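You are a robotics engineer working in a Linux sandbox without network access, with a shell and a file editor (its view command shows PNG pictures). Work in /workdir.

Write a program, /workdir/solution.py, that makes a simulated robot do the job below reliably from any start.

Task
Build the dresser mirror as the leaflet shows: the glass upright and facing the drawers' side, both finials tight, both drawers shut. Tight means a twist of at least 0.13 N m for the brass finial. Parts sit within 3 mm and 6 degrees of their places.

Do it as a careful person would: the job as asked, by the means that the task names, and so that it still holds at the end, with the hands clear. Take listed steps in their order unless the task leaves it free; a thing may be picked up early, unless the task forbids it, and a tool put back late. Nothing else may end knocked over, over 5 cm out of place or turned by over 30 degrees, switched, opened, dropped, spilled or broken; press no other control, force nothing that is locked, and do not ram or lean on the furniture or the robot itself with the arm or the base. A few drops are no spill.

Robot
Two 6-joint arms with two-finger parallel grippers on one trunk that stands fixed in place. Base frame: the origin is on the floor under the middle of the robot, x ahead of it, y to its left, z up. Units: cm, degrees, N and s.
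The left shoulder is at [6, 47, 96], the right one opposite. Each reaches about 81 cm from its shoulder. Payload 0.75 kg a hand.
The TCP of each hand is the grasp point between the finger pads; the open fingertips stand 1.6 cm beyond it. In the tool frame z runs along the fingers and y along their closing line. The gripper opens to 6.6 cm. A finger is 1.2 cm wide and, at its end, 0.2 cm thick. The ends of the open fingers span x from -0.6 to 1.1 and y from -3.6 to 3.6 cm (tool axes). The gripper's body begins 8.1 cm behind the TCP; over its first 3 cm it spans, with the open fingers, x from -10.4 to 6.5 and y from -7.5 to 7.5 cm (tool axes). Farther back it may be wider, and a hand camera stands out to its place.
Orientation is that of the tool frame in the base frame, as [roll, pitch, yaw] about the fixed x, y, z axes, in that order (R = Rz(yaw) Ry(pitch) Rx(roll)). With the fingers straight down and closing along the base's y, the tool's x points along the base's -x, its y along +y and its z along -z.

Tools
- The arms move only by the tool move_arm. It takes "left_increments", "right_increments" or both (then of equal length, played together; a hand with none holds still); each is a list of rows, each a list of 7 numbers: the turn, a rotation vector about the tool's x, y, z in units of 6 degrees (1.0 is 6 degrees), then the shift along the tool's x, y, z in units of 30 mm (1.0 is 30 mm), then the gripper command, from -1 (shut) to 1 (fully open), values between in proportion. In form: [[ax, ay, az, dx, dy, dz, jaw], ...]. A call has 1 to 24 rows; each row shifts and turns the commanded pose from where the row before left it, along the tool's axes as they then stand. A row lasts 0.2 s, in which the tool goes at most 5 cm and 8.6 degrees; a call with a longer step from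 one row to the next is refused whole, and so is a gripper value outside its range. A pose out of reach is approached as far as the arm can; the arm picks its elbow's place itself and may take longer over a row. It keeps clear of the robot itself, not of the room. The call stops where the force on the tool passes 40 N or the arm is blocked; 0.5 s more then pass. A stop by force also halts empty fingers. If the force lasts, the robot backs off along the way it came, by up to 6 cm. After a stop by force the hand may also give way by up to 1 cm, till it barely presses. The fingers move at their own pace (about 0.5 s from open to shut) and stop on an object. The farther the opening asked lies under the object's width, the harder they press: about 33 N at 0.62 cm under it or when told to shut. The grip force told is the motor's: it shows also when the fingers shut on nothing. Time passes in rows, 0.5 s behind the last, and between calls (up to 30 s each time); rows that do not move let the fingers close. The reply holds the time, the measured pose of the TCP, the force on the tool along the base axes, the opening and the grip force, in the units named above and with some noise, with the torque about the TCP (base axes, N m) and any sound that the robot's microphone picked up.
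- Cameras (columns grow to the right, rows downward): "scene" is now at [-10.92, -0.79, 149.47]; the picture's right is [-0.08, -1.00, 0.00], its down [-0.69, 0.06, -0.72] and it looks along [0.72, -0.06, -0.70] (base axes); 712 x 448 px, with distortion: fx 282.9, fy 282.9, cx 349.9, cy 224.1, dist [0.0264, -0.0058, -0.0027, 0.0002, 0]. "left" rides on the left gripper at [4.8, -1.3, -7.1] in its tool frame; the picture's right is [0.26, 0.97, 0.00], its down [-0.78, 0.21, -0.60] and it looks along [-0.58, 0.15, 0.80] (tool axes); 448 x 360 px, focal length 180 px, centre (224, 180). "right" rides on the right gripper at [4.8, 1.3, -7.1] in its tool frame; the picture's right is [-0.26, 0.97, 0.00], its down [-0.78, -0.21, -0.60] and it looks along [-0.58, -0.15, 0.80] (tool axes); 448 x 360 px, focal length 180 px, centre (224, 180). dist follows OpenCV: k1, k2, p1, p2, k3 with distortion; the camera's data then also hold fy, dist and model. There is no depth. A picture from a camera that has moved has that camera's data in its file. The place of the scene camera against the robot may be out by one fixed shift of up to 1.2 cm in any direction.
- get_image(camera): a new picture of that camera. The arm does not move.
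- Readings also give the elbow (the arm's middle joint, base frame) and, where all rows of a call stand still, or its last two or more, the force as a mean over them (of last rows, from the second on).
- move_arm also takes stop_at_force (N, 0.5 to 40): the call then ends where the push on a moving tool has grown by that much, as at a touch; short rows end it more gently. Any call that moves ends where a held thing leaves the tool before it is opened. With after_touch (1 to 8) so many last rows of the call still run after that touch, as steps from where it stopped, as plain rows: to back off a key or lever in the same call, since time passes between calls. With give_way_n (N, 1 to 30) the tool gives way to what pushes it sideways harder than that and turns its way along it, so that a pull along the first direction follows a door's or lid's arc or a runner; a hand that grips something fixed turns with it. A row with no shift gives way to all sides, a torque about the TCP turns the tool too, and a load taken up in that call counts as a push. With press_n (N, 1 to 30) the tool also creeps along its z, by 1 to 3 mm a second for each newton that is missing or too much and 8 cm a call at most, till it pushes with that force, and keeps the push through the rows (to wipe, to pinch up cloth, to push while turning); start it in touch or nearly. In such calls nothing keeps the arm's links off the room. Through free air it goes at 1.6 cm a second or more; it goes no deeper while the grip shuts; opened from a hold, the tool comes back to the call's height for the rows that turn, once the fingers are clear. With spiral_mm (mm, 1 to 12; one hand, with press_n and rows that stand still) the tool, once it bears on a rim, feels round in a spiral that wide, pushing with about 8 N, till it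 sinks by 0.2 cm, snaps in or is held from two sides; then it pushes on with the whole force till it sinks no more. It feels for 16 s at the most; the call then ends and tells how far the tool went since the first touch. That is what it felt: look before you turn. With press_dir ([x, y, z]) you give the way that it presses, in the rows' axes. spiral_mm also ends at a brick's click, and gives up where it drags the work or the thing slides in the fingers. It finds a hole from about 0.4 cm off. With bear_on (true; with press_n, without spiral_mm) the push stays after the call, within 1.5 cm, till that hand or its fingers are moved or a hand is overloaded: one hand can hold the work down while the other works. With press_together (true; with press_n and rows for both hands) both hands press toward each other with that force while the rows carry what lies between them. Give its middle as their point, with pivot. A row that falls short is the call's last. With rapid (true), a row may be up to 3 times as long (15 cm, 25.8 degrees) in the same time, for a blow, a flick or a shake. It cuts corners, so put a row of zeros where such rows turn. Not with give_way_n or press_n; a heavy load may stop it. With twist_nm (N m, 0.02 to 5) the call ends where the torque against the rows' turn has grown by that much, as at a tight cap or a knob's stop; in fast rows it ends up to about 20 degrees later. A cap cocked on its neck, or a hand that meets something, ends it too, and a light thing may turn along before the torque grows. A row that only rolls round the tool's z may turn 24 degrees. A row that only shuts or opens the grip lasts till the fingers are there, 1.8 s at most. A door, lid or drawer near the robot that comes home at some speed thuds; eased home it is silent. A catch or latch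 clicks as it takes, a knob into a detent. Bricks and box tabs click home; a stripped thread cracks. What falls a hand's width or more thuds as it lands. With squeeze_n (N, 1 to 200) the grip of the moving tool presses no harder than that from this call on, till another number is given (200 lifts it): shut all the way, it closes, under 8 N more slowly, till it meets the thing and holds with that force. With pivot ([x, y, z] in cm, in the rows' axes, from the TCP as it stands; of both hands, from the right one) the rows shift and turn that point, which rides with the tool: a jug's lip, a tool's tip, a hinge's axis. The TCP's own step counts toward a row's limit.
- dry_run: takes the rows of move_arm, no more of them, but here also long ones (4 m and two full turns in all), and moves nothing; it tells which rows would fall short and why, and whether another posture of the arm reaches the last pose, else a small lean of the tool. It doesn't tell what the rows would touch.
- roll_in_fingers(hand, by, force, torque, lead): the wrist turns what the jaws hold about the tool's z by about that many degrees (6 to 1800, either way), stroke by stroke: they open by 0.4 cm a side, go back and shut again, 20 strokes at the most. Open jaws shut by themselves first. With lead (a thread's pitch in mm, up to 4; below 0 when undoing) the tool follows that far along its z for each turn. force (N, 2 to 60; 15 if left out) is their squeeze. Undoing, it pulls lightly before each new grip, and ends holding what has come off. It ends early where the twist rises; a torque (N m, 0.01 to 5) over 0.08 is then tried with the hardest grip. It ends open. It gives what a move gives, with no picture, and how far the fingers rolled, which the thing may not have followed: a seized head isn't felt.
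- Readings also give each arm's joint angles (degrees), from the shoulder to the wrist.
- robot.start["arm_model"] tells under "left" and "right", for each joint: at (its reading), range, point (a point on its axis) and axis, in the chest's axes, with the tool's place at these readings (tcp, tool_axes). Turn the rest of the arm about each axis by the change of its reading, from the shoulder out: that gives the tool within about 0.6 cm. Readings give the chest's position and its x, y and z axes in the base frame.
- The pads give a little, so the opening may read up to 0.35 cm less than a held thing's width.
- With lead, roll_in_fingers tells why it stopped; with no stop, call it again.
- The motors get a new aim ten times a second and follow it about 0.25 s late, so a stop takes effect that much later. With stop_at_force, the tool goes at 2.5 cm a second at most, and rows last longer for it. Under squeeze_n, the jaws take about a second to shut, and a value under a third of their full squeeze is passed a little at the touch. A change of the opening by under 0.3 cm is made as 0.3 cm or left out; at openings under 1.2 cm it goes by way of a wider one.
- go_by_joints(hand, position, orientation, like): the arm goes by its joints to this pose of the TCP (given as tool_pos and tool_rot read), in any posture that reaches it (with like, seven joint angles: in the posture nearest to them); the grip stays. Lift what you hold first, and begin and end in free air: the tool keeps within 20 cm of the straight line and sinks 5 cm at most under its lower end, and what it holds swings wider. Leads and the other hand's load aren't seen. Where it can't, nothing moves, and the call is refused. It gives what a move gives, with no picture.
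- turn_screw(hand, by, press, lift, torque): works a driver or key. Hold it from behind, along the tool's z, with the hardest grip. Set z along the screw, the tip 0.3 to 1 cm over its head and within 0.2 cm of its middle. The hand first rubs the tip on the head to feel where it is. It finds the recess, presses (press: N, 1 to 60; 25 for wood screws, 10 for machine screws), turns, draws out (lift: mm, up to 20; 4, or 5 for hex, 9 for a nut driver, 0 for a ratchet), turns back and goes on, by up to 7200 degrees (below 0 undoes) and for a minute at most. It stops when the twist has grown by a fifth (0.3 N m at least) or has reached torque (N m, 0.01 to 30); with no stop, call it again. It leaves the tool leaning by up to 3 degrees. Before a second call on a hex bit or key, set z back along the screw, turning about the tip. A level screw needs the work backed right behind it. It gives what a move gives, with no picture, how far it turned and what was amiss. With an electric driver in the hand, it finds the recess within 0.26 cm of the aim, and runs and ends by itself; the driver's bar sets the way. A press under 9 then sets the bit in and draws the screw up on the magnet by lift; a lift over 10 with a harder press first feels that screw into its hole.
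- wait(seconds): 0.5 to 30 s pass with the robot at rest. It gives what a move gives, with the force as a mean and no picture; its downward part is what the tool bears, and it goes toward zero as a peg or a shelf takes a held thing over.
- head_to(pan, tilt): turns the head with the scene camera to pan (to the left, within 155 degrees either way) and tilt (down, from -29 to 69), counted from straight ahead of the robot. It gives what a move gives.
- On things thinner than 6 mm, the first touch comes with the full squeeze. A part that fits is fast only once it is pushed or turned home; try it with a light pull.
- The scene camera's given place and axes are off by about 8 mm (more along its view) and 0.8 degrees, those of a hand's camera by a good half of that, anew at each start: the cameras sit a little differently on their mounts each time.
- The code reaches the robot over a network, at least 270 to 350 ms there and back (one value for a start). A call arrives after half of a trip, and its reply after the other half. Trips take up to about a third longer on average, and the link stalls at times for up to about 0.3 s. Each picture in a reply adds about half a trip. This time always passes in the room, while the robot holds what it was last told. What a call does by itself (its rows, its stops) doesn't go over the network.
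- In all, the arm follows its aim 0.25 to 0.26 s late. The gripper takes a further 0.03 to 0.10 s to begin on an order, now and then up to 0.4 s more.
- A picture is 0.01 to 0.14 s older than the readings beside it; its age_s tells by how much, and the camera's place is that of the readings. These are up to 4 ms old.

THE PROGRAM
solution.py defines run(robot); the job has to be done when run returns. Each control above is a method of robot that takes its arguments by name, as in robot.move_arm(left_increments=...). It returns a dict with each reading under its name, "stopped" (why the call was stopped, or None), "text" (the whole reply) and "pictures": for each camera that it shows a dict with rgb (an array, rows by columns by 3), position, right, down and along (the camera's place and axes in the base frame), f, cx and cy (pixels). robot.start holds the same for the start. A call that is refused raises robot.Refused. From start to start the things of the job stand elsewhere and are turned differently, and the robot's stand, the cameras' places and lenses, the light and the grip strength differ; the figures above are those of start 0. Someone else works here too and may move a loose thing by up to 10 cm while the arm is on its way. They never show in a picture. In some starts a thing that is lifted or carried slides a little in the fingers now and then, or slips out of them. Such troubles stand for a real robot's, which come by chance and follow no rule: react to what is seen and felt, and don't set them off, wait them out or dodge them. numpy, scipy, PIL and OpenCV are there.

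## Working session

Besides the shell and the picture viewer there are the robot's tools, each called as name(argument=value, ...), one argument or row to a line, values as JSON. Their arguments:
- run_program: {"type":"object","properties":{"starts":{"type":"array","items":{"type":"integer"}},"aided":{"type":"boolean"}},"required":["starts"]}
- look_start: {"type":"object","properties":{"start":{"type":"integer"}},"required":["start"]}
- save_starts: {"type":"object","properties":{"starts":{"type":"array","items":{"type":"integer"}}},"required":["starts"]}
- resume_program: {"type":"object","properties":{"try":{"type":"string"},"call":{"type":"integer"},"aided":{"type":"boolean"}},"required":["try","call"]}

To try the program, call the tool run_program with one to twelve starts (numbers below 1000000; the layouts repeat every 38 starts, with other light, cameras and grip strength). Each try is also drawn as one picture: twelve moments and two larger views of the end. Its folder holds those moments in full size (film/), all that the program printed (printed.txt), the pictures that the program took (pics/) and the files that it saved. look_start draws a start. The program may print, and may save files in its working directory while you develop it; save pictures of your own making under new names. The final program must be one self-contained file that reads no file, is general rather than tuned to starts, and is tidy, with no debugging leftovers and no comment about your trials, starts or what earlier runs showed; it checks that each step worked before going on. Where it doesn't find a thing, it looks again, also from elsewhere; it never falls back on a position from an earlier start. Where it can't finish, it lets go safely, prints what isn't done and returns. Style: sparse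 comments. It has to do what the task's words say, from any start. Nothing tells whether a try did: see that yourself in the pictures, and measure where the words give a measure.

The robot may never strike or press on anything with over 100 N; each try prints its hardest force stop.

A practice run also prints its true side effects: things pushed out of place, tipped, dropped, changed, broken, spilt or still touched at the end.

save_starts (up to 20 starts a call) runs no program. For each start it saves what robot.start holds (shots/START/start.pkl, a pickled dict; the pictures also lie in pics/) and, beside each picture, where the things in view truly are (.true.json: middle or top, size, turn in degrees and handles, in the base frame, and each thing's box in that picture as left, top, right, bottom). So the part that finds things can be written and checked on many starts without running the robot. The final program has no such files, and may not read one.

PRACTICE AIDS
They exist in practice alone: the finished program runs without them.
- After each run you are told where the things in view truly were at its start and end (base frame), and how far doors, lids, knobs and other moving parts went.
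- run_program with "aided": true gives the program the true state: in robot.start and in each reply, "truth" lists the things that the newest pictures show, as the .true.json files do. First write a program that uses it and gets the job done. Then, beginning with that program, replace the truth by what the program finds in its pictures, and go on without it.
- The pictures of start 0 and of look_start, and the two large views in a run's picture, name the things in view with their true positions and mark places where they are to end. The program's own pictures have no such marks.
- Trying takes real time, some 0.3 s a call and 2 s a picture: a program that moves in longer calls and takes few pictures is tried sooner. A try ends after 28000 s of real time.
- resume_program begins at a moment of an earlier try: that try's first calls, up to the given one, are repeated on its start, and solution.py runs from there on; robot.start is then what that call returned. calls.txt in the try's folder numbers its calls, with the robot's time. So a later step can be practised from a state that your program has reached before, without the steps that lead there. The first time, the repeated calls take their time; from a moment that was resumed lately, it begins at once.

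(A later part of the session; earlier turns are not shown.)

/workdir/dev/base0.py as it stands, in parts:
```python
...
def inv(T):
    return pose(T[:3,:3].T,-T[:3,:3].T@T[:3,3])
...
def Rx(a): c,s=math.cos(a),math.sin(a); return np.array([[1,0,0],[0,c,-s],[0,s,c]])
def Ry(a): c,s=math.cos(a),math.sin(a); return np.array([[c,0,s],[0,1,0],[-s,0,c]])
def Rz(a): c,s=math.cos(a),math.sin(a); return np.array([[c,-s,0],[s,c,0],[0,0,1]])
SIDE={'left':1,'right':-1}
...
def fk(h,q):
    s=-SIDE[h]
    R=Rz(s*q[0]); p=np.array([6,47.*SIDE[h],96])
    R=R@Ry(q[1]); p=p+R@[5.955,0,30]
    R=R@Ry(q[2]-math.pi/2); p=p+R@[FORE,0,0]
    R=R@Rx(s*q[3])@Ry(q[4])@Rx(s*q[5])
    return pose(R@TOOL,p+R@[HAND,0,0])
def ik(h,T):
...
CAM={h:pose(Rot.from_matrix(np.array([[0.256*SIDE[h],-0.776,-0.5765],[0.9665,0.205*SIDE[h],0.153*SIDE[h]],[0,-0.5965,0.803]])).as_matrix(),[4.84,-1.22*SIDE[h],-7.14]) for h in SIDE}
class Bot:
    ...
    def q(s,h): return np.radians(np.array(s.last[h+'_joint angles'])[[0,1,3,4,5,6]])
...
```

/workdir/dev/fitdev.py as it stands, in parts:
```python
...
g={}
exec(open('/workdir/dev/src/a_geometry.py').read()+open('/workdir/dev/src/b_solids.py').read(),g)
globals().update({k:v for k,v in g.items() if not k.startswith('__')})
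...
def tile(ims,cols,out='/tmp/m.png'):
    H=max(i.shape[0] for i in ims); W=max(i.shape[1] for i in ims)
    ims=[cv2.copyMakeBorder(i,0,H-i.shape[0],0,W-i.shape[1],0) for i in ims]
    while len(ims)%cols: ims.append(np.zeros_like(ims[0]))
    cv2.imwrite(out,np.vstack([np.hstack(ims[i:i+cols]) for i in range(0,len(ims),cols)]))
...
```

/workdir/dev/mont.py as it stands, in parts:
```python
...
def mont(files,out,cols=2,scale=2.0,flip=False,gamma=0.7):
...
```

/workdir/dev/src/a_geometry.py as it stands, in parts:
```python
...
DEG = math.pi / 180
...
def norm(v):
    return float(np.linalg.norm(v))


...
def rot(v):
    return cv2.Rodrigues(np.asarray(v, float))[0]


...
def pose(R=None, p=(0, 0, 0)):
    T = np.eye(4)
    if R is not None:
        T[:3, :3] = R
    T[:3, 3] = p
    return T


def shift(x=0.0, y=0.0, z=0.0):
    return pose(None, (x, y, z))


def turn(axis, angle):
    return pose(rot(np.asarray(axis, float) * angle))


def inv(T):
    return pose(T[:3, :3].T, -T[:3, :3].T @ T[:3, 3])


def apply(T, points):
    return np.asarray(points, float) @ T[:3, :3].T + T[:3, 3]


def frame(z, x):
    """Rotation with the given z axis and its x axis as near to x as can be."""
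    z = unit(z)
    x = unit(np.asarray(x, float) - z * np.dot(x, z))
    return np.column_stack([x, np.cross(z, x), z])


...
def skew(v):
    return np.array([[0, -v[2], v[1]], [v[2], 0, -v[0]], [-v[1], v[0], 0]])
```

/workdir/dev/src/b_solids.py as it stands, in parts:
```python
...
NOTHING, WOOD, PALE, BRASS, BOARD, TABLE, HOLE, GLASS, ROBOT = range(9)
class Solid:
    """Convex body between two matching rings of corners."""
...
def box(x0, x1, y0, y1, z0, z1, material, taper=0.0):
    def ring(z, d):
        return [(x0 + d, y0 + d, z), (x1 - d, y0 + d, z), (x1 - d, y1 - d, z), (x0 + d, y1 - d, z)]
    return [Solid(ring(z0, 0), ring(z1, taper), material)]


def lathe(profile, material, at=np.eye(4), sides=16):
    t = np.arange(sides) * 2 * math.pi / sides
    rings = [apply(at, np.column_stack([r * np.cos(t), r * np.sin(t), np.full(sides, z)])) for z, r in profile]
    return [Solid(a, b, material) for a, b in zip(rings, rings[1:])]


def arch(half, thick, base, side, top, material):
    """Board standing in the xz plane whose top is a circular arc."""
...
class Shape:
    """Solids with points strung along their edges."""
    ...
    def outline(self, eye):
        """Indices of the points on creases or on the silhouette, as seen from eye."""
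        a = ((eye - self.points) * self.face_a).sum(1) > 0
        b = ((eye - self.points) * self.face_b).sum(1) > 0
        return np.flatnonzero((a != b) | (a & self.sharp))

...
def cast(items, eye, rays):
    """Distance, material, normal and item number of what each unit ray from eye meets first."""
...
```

```bash
cd /workdir/dev; cat > /tmp/e3.py <<'E'
import sys; sys.path.insert(0,'/workdir/dev')
from base0 import *
from scipy.optimize import least_squares
def chain(h,q):
    s=-SIDE[h]; ax=[];pt=[]
    p=np.array([6,47.*SIDE[h],96]); R=Rz(s*q[0]); ax+=[np.array([0,0,s*1.]),R[:,1]]; pt+=[p,p]
    R=R@Ry(q[1]); p=p+R@[5.955,0,30]; ax+=[R[:,1]]; pt+=[p]
    R=R@Ry(q[2]-math.pi/2); p=p+R@[FORE,0,0]; ax+=[s*R[:,0]]; R=R@Rx(s*q[3]); ax+=[R[:,1]]; R=R@Ry(q[4]); ax+=[s*R[:,0]]; pt+=[p]*3
    return np.array(ax),np.array(pt),fk(h,q)
def feats(h,q):
    ax,pt,T=chain(h,q); out=[]
    for c,n in ((pt[2],2),(pt[3],3),(T[:3,3]-10*T[:3,2],6),(T[:3,3]-10*T[:3,2]+5*T[:3,0],6)):
        out.append(-np.cross(ax,c-pt)[:,2]*(np.arange(6)<n))
    return np.array(out).T/30
def Jn(h,q):
    ax,pt,T=chain(h,q); return np.vstack([np.cross(ax,T[:3,3]-pt).T,ax.T])
for st in (2,5,6):
  L=pickle.load(open(f'/workdir/runs/007_start{st}/log.pkl','rb'))
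  for h in SIDE:
    Q=np.array([ik(h,l['T'][h])[0] for l in L]); Tc=[fk(h,l['qc'][h]) for l in L]; F=np.array([feats(h,q) for q in Q]); c0=Tc[0][:3,3]
    QC0=np.array([l['qc'][h] for l in L]); Ji=np.array([np.linalg.inv(Jn(h,q)) for q in QC0]); Pc=np.array([T[:3,3] for T in Tc])
    def model(x):
        tw=np.hstack([x[:3]+np.cross(np.radians(x[3:6]),Pc-c0),np.tile(np.radians(x[3:6]),(len(L),1))])
        QC=np.degrees(QC0+np.einsum('nij,nj->ni',Ji,tw))
        m=np.array([x[6],x[7],1,x[8]]); tau=F@m
        sag=tau*x[9:15]; d=x[15:21]+np.abs(tau)*x[21:27]
        p=np.zeros(6); E=[]
        for i in range(1,len(L)):
            p=np.clip(p-(QC[i]-QC[i-1]),-d[i],d[i]); E.append(p+sag[i])
        return np.degrees(Q[1:])-QC[1:]-np.array(E)
    x0=np.r_[np.zeros(6),.5,.5,0,np.full(6,.1),np.full(6,.3),np.zeros(6)]
    r=least_squares(lambda x:np.r_[model(x).ravel(),(x-x0)*.1],x0,loss='soft_l1',f_scale=.1); x=r.x
    R=model(x); slow=np.array([l['n']>=4 for l in L[1:]])
    print(st,h,'D',x[:6],'m',x[6:9],'sag',x[9:15],'d',x[15:21],'dl',x[21:27],'\n   res',R.std(0),R[slow].std(0), np.median(np.abs(R),0))
    if st==2 and h=='left':
        for i in range(1,30): print(L[i]['n'],np.degrees(QC0[i]-QC0[i-1]).round(1),R[i-1])
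    # stiffness
    tau=np.array([Jn(h,q).T@np.r_[l['F'][h],np.array(l['M'][h])*100] for q,l in zip(Q[1:],L[1:])])/100
    E=np.degrees(Q[1:]-QC0[1:]-np.einsum('nij,nj->ni',Ji,np.hstack([x[:3]+np.cross(np.radians(x[3:6]),Pc-c0),np.tile(np.radians(x[3:6]),(len(L),1))]))[1:])-(F@np.array([x[6],x[7],1,x[8]])*x[9:15])[1:]
    print('   Nm/deg',np.array([np.polyfit(E[:,j],tau[:,j],1)[0] for j in range(6)]),'corr',np.array([np.corrcoef(E[:,j],tau[:,j])[0,1] for j in range(6)]))
E
python3 /tmp/e3.py
```

```text
2 left D [-0.09  0.07  1.23 -1.14 -0.92  0.07] m [ 0.06  0.09 -0.2 ] sag [ 0.1   1.12  0.55  2.8  -0.58 -3.26] d [ 0.13  0.16 -0.27  0.08  0.24  0.13] dl [0.   0.57 0.71 0.63 0.05 0.49] 
   res [0.18 0.14 0.19 0.24 0.21 0.33] [0.17 0.14 0.22 0.22 0.21 0.3 ] [0.1  0.07 0.11 0.16 0.12 0.2 ]
20 [-18.5 -19.7  23.    8.7 -15.1 -34.1] [ 0.25  0.35 -0.45 -0.32  0.13  0.34]
1 [0. 0. 0. 0. 0. 0.] [ 0.2   0.32 -0.4  -0.31  0.11  0.29]
1 [-0.   0.4 -0.3 -0.1  0.4  0.2] [ 0.05  0.3  -0.34 -0.17  0.08  0.07]
2 [-0.  -0.6 -0.1  0.1  0.  -0.3] [ 0.04  0.25 -0.27 -0.23 -0.01  0.11]
5 [-1.3  1.1 -0.  -1.5 -0.4  0.1] [ 0.07  0.23 -0.25 -0.13 -0.25 -0.23]
4 [-4.5  0.8  3.7 -0.9 -2.4  2.3] [ 0.15 -0.09 -0.14 -0.23 -0.18 -0.09]
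1 [ 0.1 -0.4 -0.4  0.3  0.2 -0.2] [ 0.03 -0.04 -0.1  -0.08 -0.25 -0.09]
1 [ 0.6 -0.9 -0.1  0.  -0.9  0.2] [ 0.04 -0.09 -0.01 -0.18 -0.63  0.19]
1 [-1.8  1.8 -0.1 -0.8  0.2 -0.2] [ 0.07  0.08 -0.08 -0.04 -0.45  0.06]
4 [ 4.5 -4.5 -4.5  1.9  4.5 -3. ] [ 0.06 -0.07  0.06 -0.1  -0.03  0.11]
1 [-0.1  0.1 -0.1 -0.3 -0.1 -0.3] [ 0.11 -0.06 -0.03 -0.25  0.01  0.2 ]
2 [-0.3 -0.1  0.3  0.2 -0.7  0.5] [ 0.05 -0.02 -0.13 -0.07  0.02  0.  ]
2 [-1.8 -0.   1.1 -0.3 -0.8  0.3] [-0.1  -0.09 -0.15  0.03 -0.09 -0.16]
4 [ 0.3 -0.1  0.5 -4.5  2.5 -1.7] [ 0.08  0.02 -0.04 -0.13 -0.2   0.24]
41 [  1.4  21.9 -19.4   3.5  -6.4  65. ] [ 0.09  0.23 -0.34 -0.14  0.26 -0.16]
1 [0. 0. 0. 0. 0. 0.] [ 0.09  0.22 -0.34 -0.12  0.18 -0.16]
5 [ 0.4 -0.3  0.1 -0.2 -0.  -0.4] [ 0.17  0.28 -0.51 -0.41  0.02  0.22]
1 [-0.1 -0.7 -0.3 -0.1 -0.2  0. ] [ 0.16  0.31 -0.36 -0.22 -0.2   0.17]
1 [ 0.6 -1.4 -0.9  0.4  0.5 -0.5] [ 0.    0.3  -0.59 -0.15  0.48  0.38]
4 [ 0.3 -0.5  0.6 -4.5  4.5 -1.8] [-0.04  0.16 -0.47 -0.11  0.18  0.2 ]
5 [ 0.1 -0.2  0.2 -0.1 -0.3  0. ] [-0.11  0.04 -0.19 -0.11  0.11  0.  ]
5 [-0.8  0.  -0.   0.5 -0.5 -0.4] [ 0.06  0.04 -0.1  -0.1   0.11 -0.18]
5 [-1.8  0.8  1.  -0.5 -0.3  0.6] [-0.07 -0.01 -0.07 -0.16  0.02 -0.28]
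4 [ 3.   0.4  2.3  0.4  0.8 -2.3] [-0.09 -0.06 -0.38 -0.22  0.22  0.12]
1 [ 0.  -0.1  0.4  0.   0.1  0.3] [-0.07 -0.05 -0.21  0.04  0.18  0.02]
5 [-0.  -0.9  0.8 -0.  -0.4 -0.5] [-0.09  0.01 -0.16  0.04 -0.13 -0.04]
5 [ 1.4  0.   0.6 -1.6  0.8 -0. ] [-0.18 -0.06  0.29 -0.05 -0.51 -0.3 ]
4 [-1.5  0.6  1.8  0.2 -2.4 -1.7] [-0.01 -0.15 -0.2  -0.17 -0.14 -0.  ]
26 [ -3.2 -47.1  45.7   1.1 -31.1  16.7] [-0.27  0.27 -0.31  0.13  0.22 -0.38]
   Nm/deg [ 0.07  0.41  4.26  0.08 -0.25 -0.  ] corr [ 0.03  0.29  0.86  0.1  -0.06 -0.04]
2 right D [-0.08 -0.02  0.75  0.91 -0.7  -0.01] m [0.34 1.37 0.26] sag [ 0.1   0.25  0.14  0.8   0.71 -1.89] d [0.16 0.34 0.06 0.21 0.16 0.14] dl [ 0.    0.15  0.1  -0.33 -0.09  0.4 ] 
   res [0.11 0.15 0.2  0.17 0.19 0.21] [0.1  0.14 0.21 0.17 0.18 0.23] [0.08 0.09 0.14 0.11 0.15 0.13]
   Nm/deg [1.19 0.46 4.18 0.44 1.22 0.03] corr [0.43 0.41 0.75 0.39 0.24 0.24]
5 left D [-0.12  0.08  1.01 -1.08 -0.9   0.06] m [-0.01  0.48 -0.13] sag [ 0.1   0.76  0.39  2.79 -0.56 -0.99] d [ 0.14  0.3  -0.28  0.15  0.11  0.07] dl [-0.    0.31  0.41  0.29  0.44  0.59] 
   res [0.19 0.12 0.22 0.23 0.2  0.36] [0.18 0.11 0.21 0.24 0.22 0.36] [0.11 0.08 0.14 0.14 0.12 0.2 ]
   Nm/deg [ 0.29  0.49  3.94  0.11 -0.46 -0.  ] corr [ 0.14  0.42  0.77  0.18 -0.11 -0.01]
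5 right D [ 0.04  0.08  0.72  0.94 -0.64 -0.01] m [ 1.36  0.31 -0.15] sag [ 0.1   0.36  0.31  1.35  1.44 -0.73] d [0.11 0.52 0.24 0.16 0.11 0.17] dl [ 0.    0.18  0.07 -0.21  0.24  0.05] 
   res [0.1  0.14 0.18 0.18 0.2  0.23] [0.11 0.14 0.19 0.2  0.2  0.26] [0.07 0.07 0.12 0.11 0.14 0.14]
   Nm/deg [0.85 0.49 4.23 0.24 0.94 0.04] corr [0.28 0.43 0.74 0.22 0.2  0.32]
6 left D [-0.05 -0.04  1.43 -1.37 -1.15  0.04] m [-0.13  0.19 -0.15] sag [ 0.1   1.14  0.48  2.83 -0.45  0.17] d [0.12 0.22 0.01 0.09 0.19 0.12] dl [ 0.    0.5   0.31  0.43 -0.14  0.54] 
   res [0.17 0.12 0.21 0.22 0.19 0.32] [0.16 0.12 0.2  0.2  0.21 0.3 ] [0.1  0.08 0.14 0.14 0.13 0.19]
   Nm/deg [0.46 0.48 3.89 0.19 0.19 0.01] corr [0.19 0.38 0.76 0.26 0.04 0.12]
6 right D [-0.05 -0.03  0.63  0.78 -0.73 -0.05] m [0.57 0.92 0.09] sag [0.1  0.35 0.17 1.33 0.55 0.3 ] d [0.16 0.42 0.06 0.09 0.2  0.13] dl [0.   0.17 0.1  0.33 0.07 0.  ] 
   res [0.13 0.13 0.21 0.18 0.19 0.23] [0.14 0.14 0.2  0.18 0.18 0.23] [0.08 0.09 0.13 0.11 0.11 0.15]
   Nm/deg [0.99 0.46 3.71 0.35 1.17 0.03] corr [0.39 0.46 0.69 0.36 0.27 0.26]
```

```bash
cd /workdir; python3 - <<'E'
import pickle,cv2,numpy as np,sys
s=pickle.load(open('shots/5/start.pkl','rb'))
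print({k:v for k,v in s['pictures']['scene'].items() if k!='rgb'})
print({k:v for k,v in s['pictures']['left'].items() if k!='rgb'})
for tag,c,rd,p in pickle.load(open('runs/005_start23/log.pkl','rb')):
    if tag[:3]=='jaw': print(tag,rd[c+'_grip_width'],rd[c+'_finger_force'],end='; ')
sys.path.insert(0,'dev'); import mont
ims=[pickle.load(open(f'shots/{i}/start.pkl','rb'))['pictures']['scene']['rgb'][...,::-1] for i in (1,3,7,13,15,19,20,25,31,35,36,37)]
mont.mont(ims,'/tmp/m.png',3,0.9)
E
```

```text
{'position': array([-10.93,   1.11, 149.51]), 'right': array([ 0.1122, -0.9937,  0.    ]), 'down': array([-0.6888, -0.0778, -0.7208]), 'along': array([ 0.7163,  0.0809, -0.6931]), 'f': 330.6, 'cx': 349.9, 'cy': 224.1, 'fy': 330.6, 'dist': array([ 0.0264, -0.0058, -0.0027,  0.0002,  0.    ]), 'model': 'radial', 'age_s': 0.025}
{'position': array([ 27.03,  14.38, 112.32]), 'right': array([-0.2556,  0.9668,  0.0091]), 'down': array([0.7803, 0.2007, 0.5923]), 'along': array([ 0.5707,  0.1586, -0.8057]), 'f': 179.5, 'cx': 224.0, 'cy': 180.0, 'age_s': 0.026}
jawleft1 6.6 0.2; jawleft0.5 4.99 0.1; jawleft0 3.3 0.1; jawleft-0.5 1.69 0.0; jawleft-1 0.0 25.4; jawright1 6.6 0.1; jawright0.5 4.99 0.1; jawright0 3.3 0.0; jawright-0.5 1.61 0.0; jawright-1 0.0 25.5; 
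```

View /tmp/m.png

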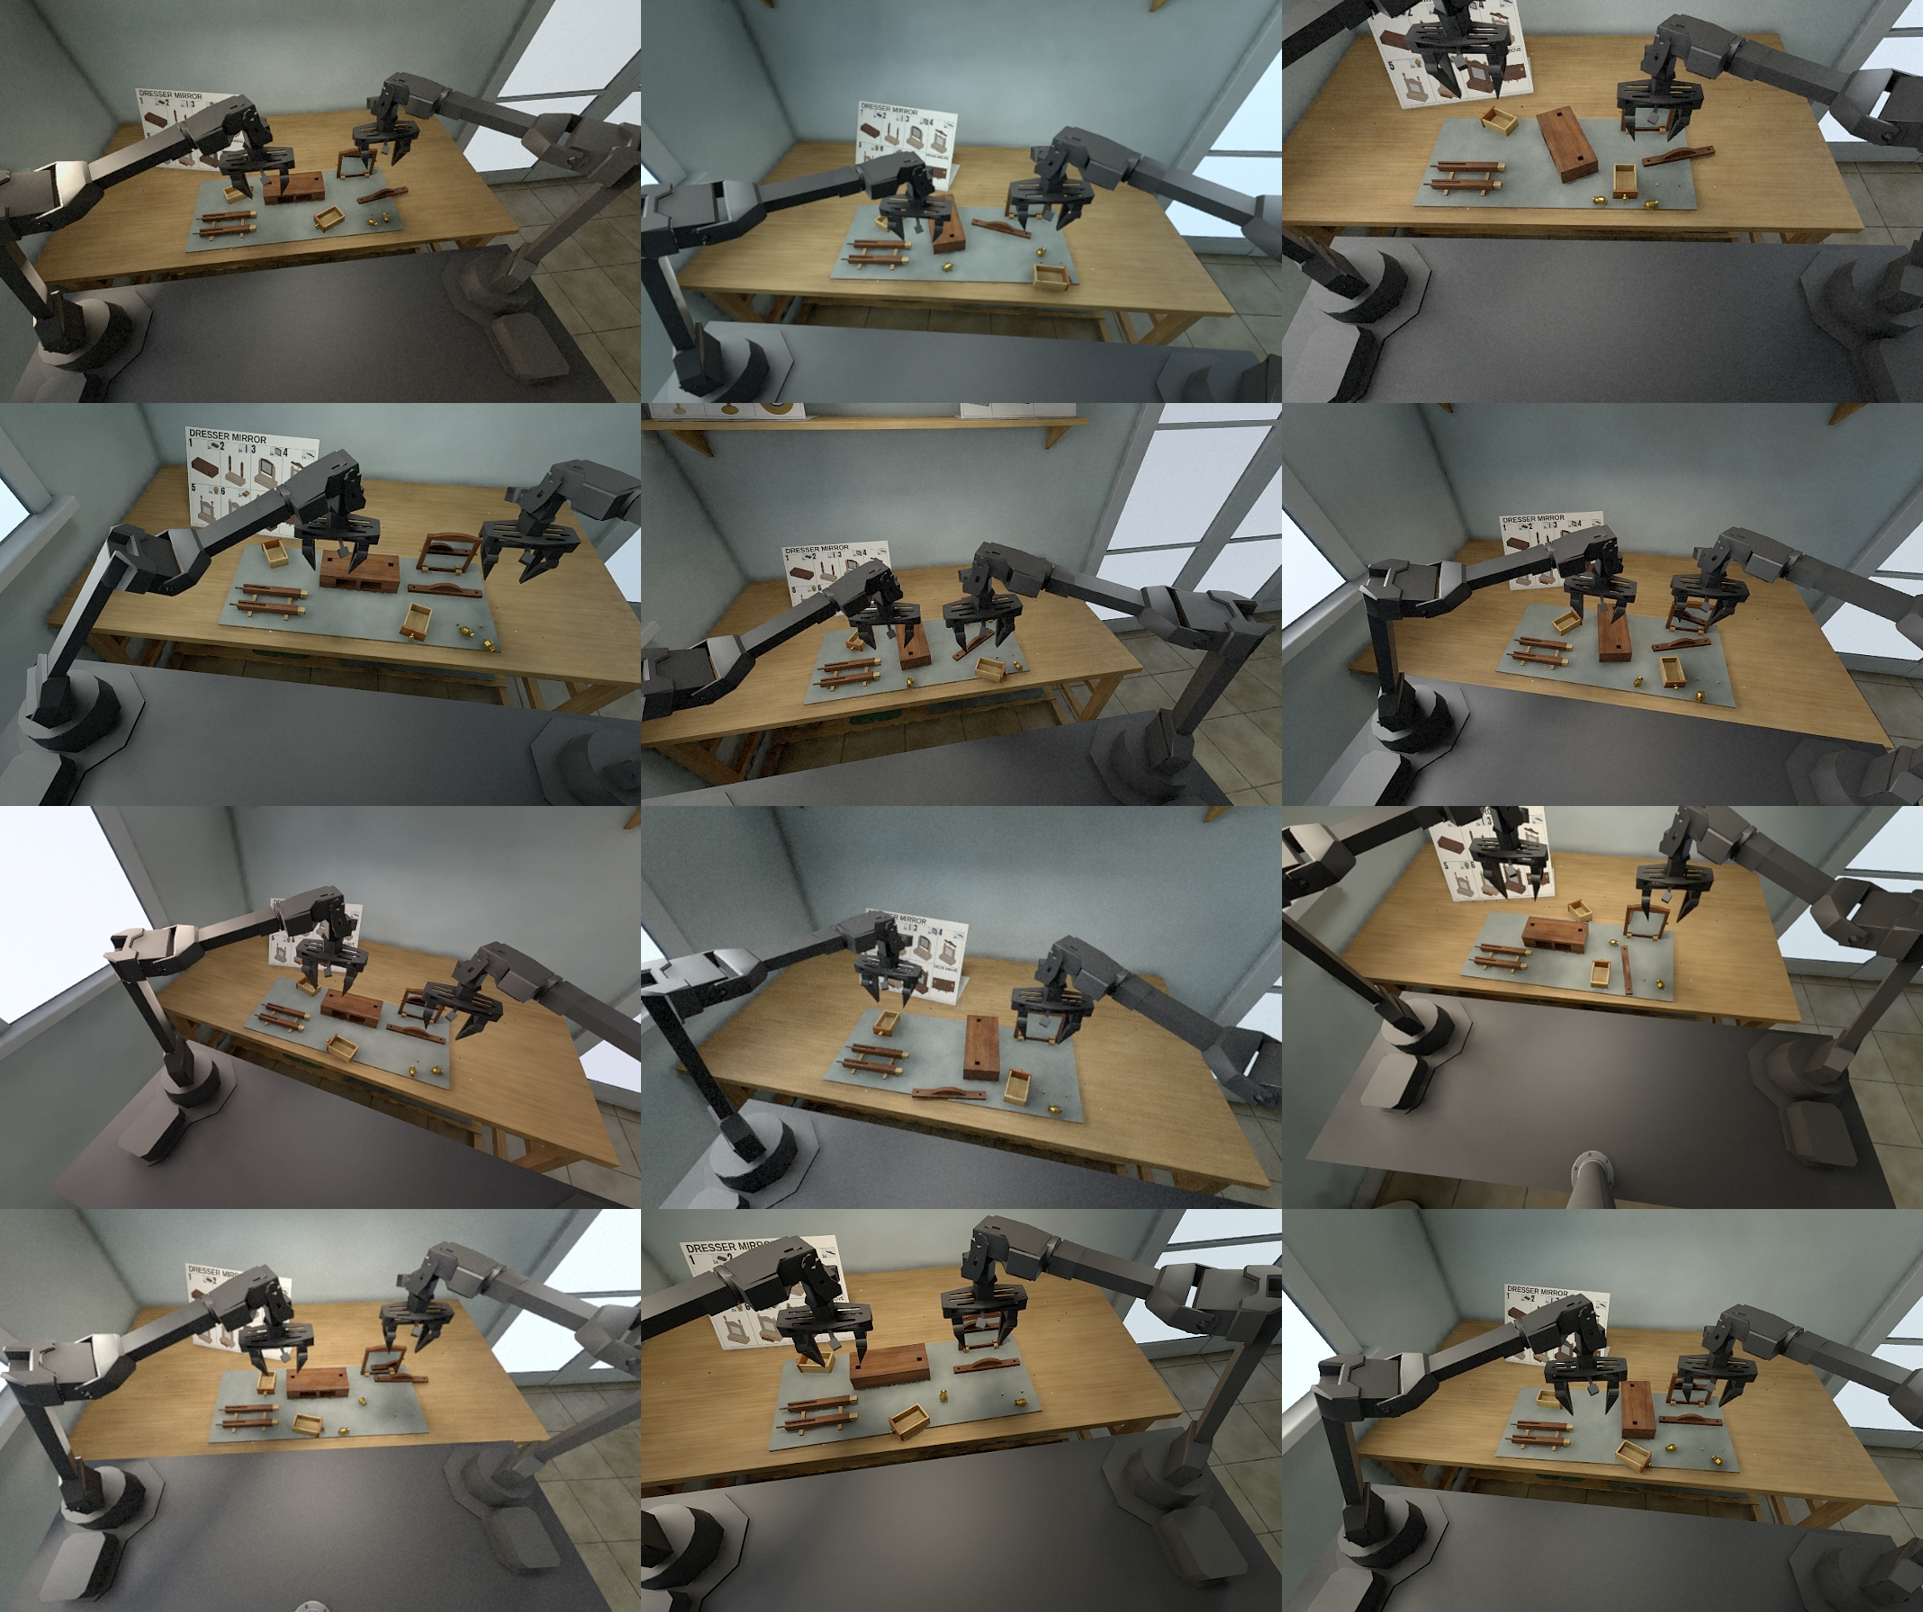

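```bash
cd /workdir/dev/src; python3 - <<'E'
s=open('a_geometry.py').read()
s=s.replace('''def inv(T):
    return pose(T[:3, :3].T, -T[:3, :3].T @ T[:3, 3])
''','''def inv(T):
    out = np.zeros(T.shape)
    out[..., :3, :3] = np.swapaxes(T[..., :3, :3], -1, -2)
    out[..., :3, 3:] = -out[..., :3, :3] @ T[..., :3, 3:]
    out[..., 3, 3] = 1
    return out
''')
s=s.replace('''    return np.asarray(points, float) @ T[:3, :3].T + T[:3, 3]
''','''    """One point or an array of points under one pose or an array of poses."""
    points = np.asarray(points, float)
    offset = T[..., :3, 3] if points.ndim == 1 else T[..., None, :3, 3]
    return points @ np.swapaxes(T[..., :3, :3], -1, -2) + offset
''')
s+='''def adjoint(T):
    """Maps a small shift and turn along T's own axes to a twist about the base's origin."""
    R = T[:3, :3]
    return np.block([[R, skew(T[:3, 3]) @ R], [np.zeros((3, 3)), R]])


def spins(axis, angles):
    """Poses that turn about axis number 0, 1 or 2 by each of the angles."""
    angles = np.asarray(angles, float)
    T = np.tile(np.eye(4), angles.shape + (1, 1))
    i, j = (axis + 1) % 3, (axis + 2) % 3
    T[..., i, i] = T[..., j, j] = np.cos(angles)
    T[..., j, i] = np.sin(angles)
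    T[..., i, j] = -T[..., j, i]
    return T


'''
open('a_geometry.py','w').write(s)
E
cat > c_parts.py <<'E'
# ---------------------------------------------------------------- the kit

PLINTH_TOP, UPRIGHT_LENGTH, TENON, STUD, RAIL_BASE = 5.8, 16.5, 2.0, 2.4, 1.1
MORTISE_X, MORTISE_Y, GROOVE_END, PIN_Z = 8.8, 1.5, 8.72, 7.38
DRAWER_X, DRAWER_Z, DRAWER_LENGTH, PLINTH_FRONT = 3.5, 1.35, 8.6, -5.2
FINIAL_BELT, BOARD_THICKNESS = 2.1, 0.9
BLOCKS = (25.03, 11.5)
BOTH = (-1, 1)


def plinth_solids():
    solids = box(-11.2, 11.2, -5.2, 5.2, 0.16, PLINTH_TOP, WOOD)
    for s in BOTH:
        x = s * MORTISE_X
        solids += box(x - 0.7, x + 0.7, MORTISE_Y - 0.7, MORTISE_Y + 0.7, 5.79, 5.805, HOLE)
        solids += box(s * 0.55, s * 6.47, -5.205, -5.19, 1.33, 4.77, HOLE)
    return solids


def upright_solids():
    """Origin at the tenon's shoulder, groove toward +x."""
    solids = box(-1.1, 1.1, -1, 1, 0, GROOVE_END, WOOD) + box(-1.1, 0.52, -1, 1, GROOVE_END, UPRIGHT_LENGTH, WOOD)
    for s in BOTH:
        solids += box(0.52, 1.1, s * 0.42, s, GROOVE_END, UPRIGHT_LENGTH, WOOD)
    solids += box(-0.73, 0.73, -0.73, 0.73, 0, -TENON, PALE, taper=0.05)
    return solids + lathe([(UPRIGHT_LENGTH, 0.26), (UPRIGHT_LENGTH + STUD, 0.26)], BRASS, sides=12)


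def mirror_solids():
    """Origin at the middle of the lower edge, glass toward -y."""
    solids = arch(6.02, 1.28, 11.95, 13.04, 14.2, WOOD) + box(-6.02, 6.02, -0.65, 0.65, 0.1, 1.26, WOOD)
    solids += box(-6.02, 6.02, -0.1, 0, 1.26, 11.95, GLASS) + box(-6.02, 6.02, 0, 0.1, 1.26, 11.95, GLASS)
    for s in BOTH:
        solids += box(s * 6.02, s * 7.19, -0.7, 0.7, 0, 13.18, WOOD)
        solids += lathe([(7.19, 0.26), (8.2, 0.26)], BRASS, shift(z=PIN_Z) @ turn(Y, s * 90 * DEG), 12)
    return solids


def rail_solids():
    solids = box(-10.4, 10.4, -1.2, 1.2, 0, RAIL_BASE, WOOD) + arch(4.91, 1.16, 1.05, RAIL_BASE, 3.6, WOOD)
    for s in BOTH:
        solids += lathe([(-0.005, 0.38), (RAIL_BASE + 0.005, 0.38)], HOLE, shift(s * MORTISE_X), 12)
    return solids


def drawer_solids():
    """Origin at the bottom behind the front panel, box toward +y."""
    solids = box(-3.2, 3.2, -0.6, 0, 0, 3.6, WOOD) + box(-2.74, 2.74, 0, DRAWER_LENGTH, 0, 0.4, PALE)
    solids += box(-2.74, 2.74, DRAWER_LENGTH - 0.4, DRAWER_LENGTH, 0, 3.1, PALE)
    for s in BOTH:
        solids += box(s * 2.34, s * 2.74, 0, DRAWER_LENGTH, 0, 3.1, PALE)
    knob = [(0, 0.25), (0.45, 0.25), (1.05, 0.6), (1.5, 0.52)]
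    return solids + lathe(knob, BRASS, shift(0, -0.6, 1.82) @ turn(X, 90 * DEG), 12)


def finial_solids():
    """Origin in the middle of the foot."""
    body = [(0, 0.9), (0.35, 0.9), (0.7, 0.6), (1.55, 1.2), (2.65, 1.2), (3.0, 0.75), (3.25, 0.25), (3.5, 0.35),
            (3.7, 0.12)]
    return lathe(body, BRASS, sides=20) + lathe([(-0.005, 0.28), (0.01, 0.28)], HOLE, sides=12)


def board_solids():
    """Origin in the middle of the top, x along it to the robot's right."""
    solids = box(-37, 37, -16, 16, -BOARD_THICKNESS, 0, BOARD)
    for x in (-29, -19):
        solids += box(x - 0.5, x + 0.5, -13, -3, 0, 0.8, PALE)
    for s, t in itertools.product(BOTH, BOTH):
        x = BLOCKS[0] + 5 * s
        solids += box(x - 0.8, x + 0.8, BLOCKS[1] + 0.75 * t, BLOCKS[1] + 1.96 * t, 0, 1.6, PALE)
    for x in (27, 32):
        solids += lathe([(0, 0.27), (1.0, 0.27)], PALE, shift(x, -9), 12)
    return solids


SHAPES = {"plinth": Shape(plinth_solids()), "upright": Shape(upright_solids()), "mirror": Shape(mirror_solids()),
          "rail": Shape(rail_solids()), "drawer": Shape(drawer_solids()), "finial": Shape(finial_solids(), 0.1),
          "board": Shape(board_solids(), 0.3)}


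E
cat > d_robot.py <<'E'
# ---------------------------------------------------------------- the robot's build

SIDES = {"left": 1, "right": -1}
LOWER = np.radians([-175, -104, 2, -175, -105, -175])
UPPER = np.radians([175, 70, 178, 175, 126, 175])
SHOULDER, ELBOW, FOREARM, HAND = np.array([6.0, 47.0, 96.0]), np.array([5.955, 0, 30.0]), 30.0, 19.975
FLANGE = pose(rot(Y * 90 * DEG), (HAND, 0, 0))
FULL_OPENING = 6.6


def links(side, q):
    """Frames behind the six joints and the tool's frame, for one or many sets of joint angles."""
    q = np.moveaxis(np.asarray(q, float), -1, 0)
    steps = [shift(*SHOULDER * (1, side, 1)) @ spins(2, -side * q[0]), spins(1, q[1]),
             shift(*ELBOW) @ spins(1, q[2] - 90 * DEG), shift(FOREARM) @ spins(0, -side * q[3]),
             spins(1, q[4]), spins(0, -side * q[5]), FLANGE]
    return list(itertools.accumulate(steps, np.matmul))


def forward(side, q):
    return links(side, q)[-1]


def inverse(side, T):
    """Joint angles with the wrist bent forward, for one or many tool poses; NaN where out of reach."""
    w = T[..., :3, 3] - HAND * T[..., :3, 2] - SHOULDER * (1, side, 1)
    yaw, out, up = np.arctan2(w[..., 1], w[..., 0]), np.hypot(w[..., 0], w[..., 1]), w[..., 2]
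    upper, span = norm(ELBOW), np.hypot(out, up)
    cosine = (upper ** 2 + span ** 2 - FOREARM ** 2) / (2 * upper * span)
    lean = np.arctan2(out, up) - np.arccos(np.clip(cosine, -1, 1))
    slope = np.arctan2(out - upper * np.sin(lean), up - upper * np.cos(lean))
    shoulder = lean - math.atan2(ELBOW[0], ELBOW[2])
    M = inv(spins(2, yaw) @ spins(1, slope - 90 * DEG)) @ T @ inv(FLANGE)
    q = np.stack([-side * yaw, shoulder, slope - shoulder, -side * np.arctan2(M[..., 1, 0], -M[..., 2, 0]),
                  np.arccos(np.clip(M[..., 0, 0], -1, 1)), -side * np.arctan2(M[..., 0, 1], M[..., 0, 2])], axis=-1)
    return np.where((cosine < 1)[..., None], q, np.nan)


def screws(side, q):
    """Twist of the tool about the base's origin for each joint, as columns."""
    frames = links(side, q)
    axes = np.array([sign * T[:3, k] for T, k, sign in zip(frames, (2, 1, 1, 0, 1, 0), (-side, 1, 1, -side, 1, -side))])
    return np.hstack([np.cross([T[:3, 3] for T in frames[:6]], axes), axes]).T


def camera_mount(side):
    return pose(frame([-0.5765, 0.153 * side, 0.803], [0.256 * side, 0.9665, 0]), (4.84, -1.22 * side, -7.14))


def finger_shape(s):
    """The finger on side s of the tool's y, with the jaws shut."""
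    tip = [(0.15, -0.11 * s, 1.94), (0.81, -0.11 * s, 1.65), (0.81, 0.01 * s, 1.65), (0.15, 0.01 * s, 1.94)]
    root = [(-1.82, 0.43 * s, -3.5), (1.83, 0.43 * s, -3.5), (1.83, 2.34 * s, -3.5), (-1.82, 2.34 * s, -3.5)]
    return Shape([Solid(tip, root, ROBOT)])


def knuckle_shape(s):
    side_view = [(-1.9, -3.2), (1.8, -3.2), (2.4, -4.4), (2.5, -5.2), (2.2, -8.1), (-2.4, -8.1), (-2.4, -5.4)]
    return Shape([Solid(*[[(x, s * y, z) for x, z in side_view] for y in (0.35, 2.7)], ROBOT)], 10)


FINGERS = {s: finger_shape(s) for s in BOTH}
KNUCKLES = {s: knuckle_shape(s) for s in BOTH}
HAND_BOXES = [(-2.7, 2.7, -7.5, 7.5, -11.1, -8.1), (2.7, 6.5, -3.2, 3.2, -10.5, -6.2),
              (-11.5, -2.7, -2.3, 2.3, -15, -9.0), (-2.7, 2.7, -2.7, 2.7, -22, -11.1)]
FOREARM_BOX, UPPER_ARM_BOX = (-32, 2, -3.5, 3.5, -3.5, 3.5), (-3, 8, -4, 4, -3, 33)
HAND_SHAPE = Shape([s for b in HAND_BOXES for s in box(*b, ROBOT)], 10)
FOREARM_SHAPE = Shape(box(*FOREARM_BOX, ROBOT), 10)


E
cat > e_vision.py <<'E'
# ---------------------------------------------------------------- pictures

DIRECTIONS = 12


class Picture:
    def __init__(self, data):
        self.rgb, self.f = data["rgb"], data["f"]
        self.centre = np.array([data["cx"], data["cy"]]) - 0.5
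        self.told = pose(frame(data["along"], data["right"]), data["position"])
        self.height, self.width = self.rgb.shape[:2]
        if "dist" in data:
            lens, ideal = [np.array([[self.f, 0, self.centre[0]], [0, fy, self.centre[1]], [0, 0, 1]])
                           for fy in (data["fy"], self.f)]
            maps = cv2.initUndistortRectifyMap(lens, data["dist"], None, ideal, (self.width, self.height), cv2.CV_32F)
            self.rgb = cv2.remap(self.rgb, *maps, cv2.INTER_CUBIC, borderMode=cv2.BORDER_REPLICATE)
        self.smooth = cv2.GaussianBlur(self.rgb.astype(np.float32), (0, 0), 0.6)
        self.edge_maps = self.oriented_edges()

    def oriented_edges(self):
        """For each direction, how clearly an edge with that normal passes each pixel, from 0 to 1."""
        gx, gy = [cv2.Sobel(self.smooth, cv2.CV_32F, *d, scale=1 / 8) for d in ((1, 0), (0, 1))]
        level = (cv2.blur(self.smooth.mean(2), (5, 5)) + 30) ** 2
        xx, xy, yy = [cv2.GaussianBlur((a * b).sum(2), (0, 0), 0.8) / level for a, b in ((gx, gx), (gx, gy), (gy, gy))]
        maps = []
        for k in range(DIRECTIONS):
            c, s = math.cos(k * math.pi / DIRECTIONS), math.sin(k * math.pi / DIRECTIONS)
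            across = c * c * xx + 2 * c * s * xy + s * s * yy
            v = np.maximum(across - 4 * (xx + yy - across), 0)
            maps.append(cv2.GaussianBlur(v / (v + 0.08 ** 2), (0, 0), 1.0))
        return np.array(maps)

    def project(self, camera, points):
        local = apply(inv(camera), points)
        return local[..., :2] / np.maximum(local[..., 2:], 0.5) * self.f + self.centre

    def rays(self, camera, uv):
        d = np.column_stack([(uv - self.centre) / self.f, np.ones(len(uv))])
        return d / np.linalg.norm(d, axis=1, keepdims=True) @ camera[:3, :3].T

    def contains(self, uv, margin=4):
        return ((uv > margin) & (uv < (self.width - 1 - margin, self.height - 1 - margin))).all(-1)

    def pixels(self, uv):
        """Row and column indices."""
        return (np.clip(uv[..., 1] + 0.5, 0, self.height - 1).astype(int),
                np.clip(uv[..., 0] + 0.5, 0, self.width - 1).astype(int))

    def pixel_jacobian(self, camera, points):
        """How each point's pixel moves with a twist of the point: points x 2 x 6."""
        local = apply(inv(camera), points)
        depth = local[:, 2, None, None]
        g = self.f / depth * np.concatenate([np.tile(np.eye(2), (len(local), 1, 1)), -local[:, :2, None] / depth], 2)
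        g = g @ camera[:3, :3].T
        return np.concatenate([g, np.cross(points[:, None], g)], 2)

    def nearest_edge(self, uv, normal, spread):
        """Offset along each normal to the likeliest edge in the picture, and its weight from 0 to 1."""
        reach = math.ceil(2.5 * spread) + 1
        steps = np.arange(-reach, reach + 0.1, 0.5)
        line = uv[:, None] + steps[:, None] * normal[:, None]
        tangent = normal[:, None, ::-1] * (1, -1)
        colours = np.mean([cv2.remap(self.smooth, (line + a * tangent).astype(np.float32), None, cv2.INTER_LINEAR,
                                     borderMode=cv2.BORDER_REPLICATE) for a in (-1.2, 0, 1.2)], axis=0)
        level = ndimage.uniform_filter1d(colours.mean(2), 9, axis=1)[:, 1:-1] + 30
        slope = np.linalg.norm(colours[:, 2:] - colours[:, :-2], axis=2) / level
        before, here, after, steps = slope[:, :-2], slope[:, 1:-1], slope[:, 2:], steps[2:-2]
        weight = ((here >= before) & (here > after)) * here ** 2 / (here ** 2 + 0.1 ** 2)
        weight = weight * np.exp(-0.5 * (steps / spread) ** 2)
        best = np.arange(len(uv)), weight.argmax(1)
        fraction = (before - after)[best] / np.minimum((before - 2 * here + after)[best], -1e-6)
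        return steps[best[1]] + 0.25 * np.clip(fraction, -1, 1), weight[best]


class Outline:
    """The visible edge points of item number k among the placed shapes."""

    def __init__(self, picture, camera, items, k):
        shape, T = items[k]
        eye = camera[:3, 3]
        i = shape.outline(apply(inv(T), eye))
        points = apply(T, shape.points[i])
        uv = picture.project(camera, points)
        tangent = picture.project(camera, points + 0.02 * shape.tangents[i] @ T[:3, :3].T) - uv
        tangent /= np.linalg.norm(tangent, axis=1, keepdims=True) + 1e-9
        ok = picture.contains(uv) & ((points - eye) @ camera[:3, 2] > 1)
        i, uv, distance = i[ok], uv[ok], np.linalg.norm(points[ok] - eye, axis=1)
        normal = tangent[ok, ::-1] * (-1, 1)
        rays = picture.rays(camera, np.vstack([uv + a * normal for a in (-0.4, 0.4, -3, 3)]))
        depth, material, facing, owner = [a.reshape(4, len(i), *a.shape[1:]) for a in cast(items, eye, rays)]
        slack = 0.08 + 2.5 * distance / picture.f + 0.3 * ~shape.sharp[i]
        own = ((owner[:2] == k) & (np.abs(depth[:2] - distance) < slack)).any(0) & (depth[:2].min(0) > distance - slack)
        silhouette = material[0] != material[1]
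        if shape.solids[0].material == ROBOT:
            ok = own & silhouette
        else:
            crease = ((facing[0] * facing[1]).sum(1) < 0.75) | (np.abs(depth[0] - depth[1]) > 2 * slack)
            ok = own & (silhouette | crease) & (material != ROBOT).all(0)
        direction = np.round(np.arctan2(normal[:, 1], normal[:, 0]) / math.pi * DIRECTIONS).astype(int) % DIRECTIONS
        cell = np.column_stack([np.floor(uv / 2), direction // 3])
        ok = np.flatnonzero(ok)[np.unique(cell[ok], axis=0, return_index=True)[1]]
        self.points, self.normal, self.direction = shape.points[i[ok]], normal[ok], direction[ok]
        self.materials = material[:2, ok].T


E
python3 - <<'E'
import pickle,numpy as np,sys
sys.path.insert(0,'/workdir/dev'); import base0
g={}; exec(''.join(open(f).read() for f in ('a_geometry.py','b_solids.py','c_parts.py','d_robot.py','e_vision.py')),g)
rng=np.random.default_rng(0)
for h,s in g['SIDES'].items():
    q=np.array([.5,.3,1.4,.4,1.,.7]); T=g['forward'](s,q); print(np.abs(T-base0.fk(h,q)).max(),np.abs(g['inverse'](s,T)-q).max(), np.abs(g['camera_mount'](s)-base0.CAM[h]).max())
    d=rng.normal(size=6)*1e-6; T2=g['forward'](s,q+d); tw=g['screws'](s,q)@d
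    print(np.abs(tw[:3]+np.cross(tw[3:],T[:3,3])-(T2-T)[:3,3]).max())
    print(g['inverse'](s,g['forward'](s,np.tile(q,(3,2,1)))).shape)
E
```

```text
5.551115123125783e-17 6.106226635438361e-16 0.00028683606020696306
3.9086840453736796e-12
(3, 2, 6)
5.551115123125783e-17 6.106226635438361e-16 0.00028683606020690755
3.840723447829167e-11
(3, 2, 6)
```

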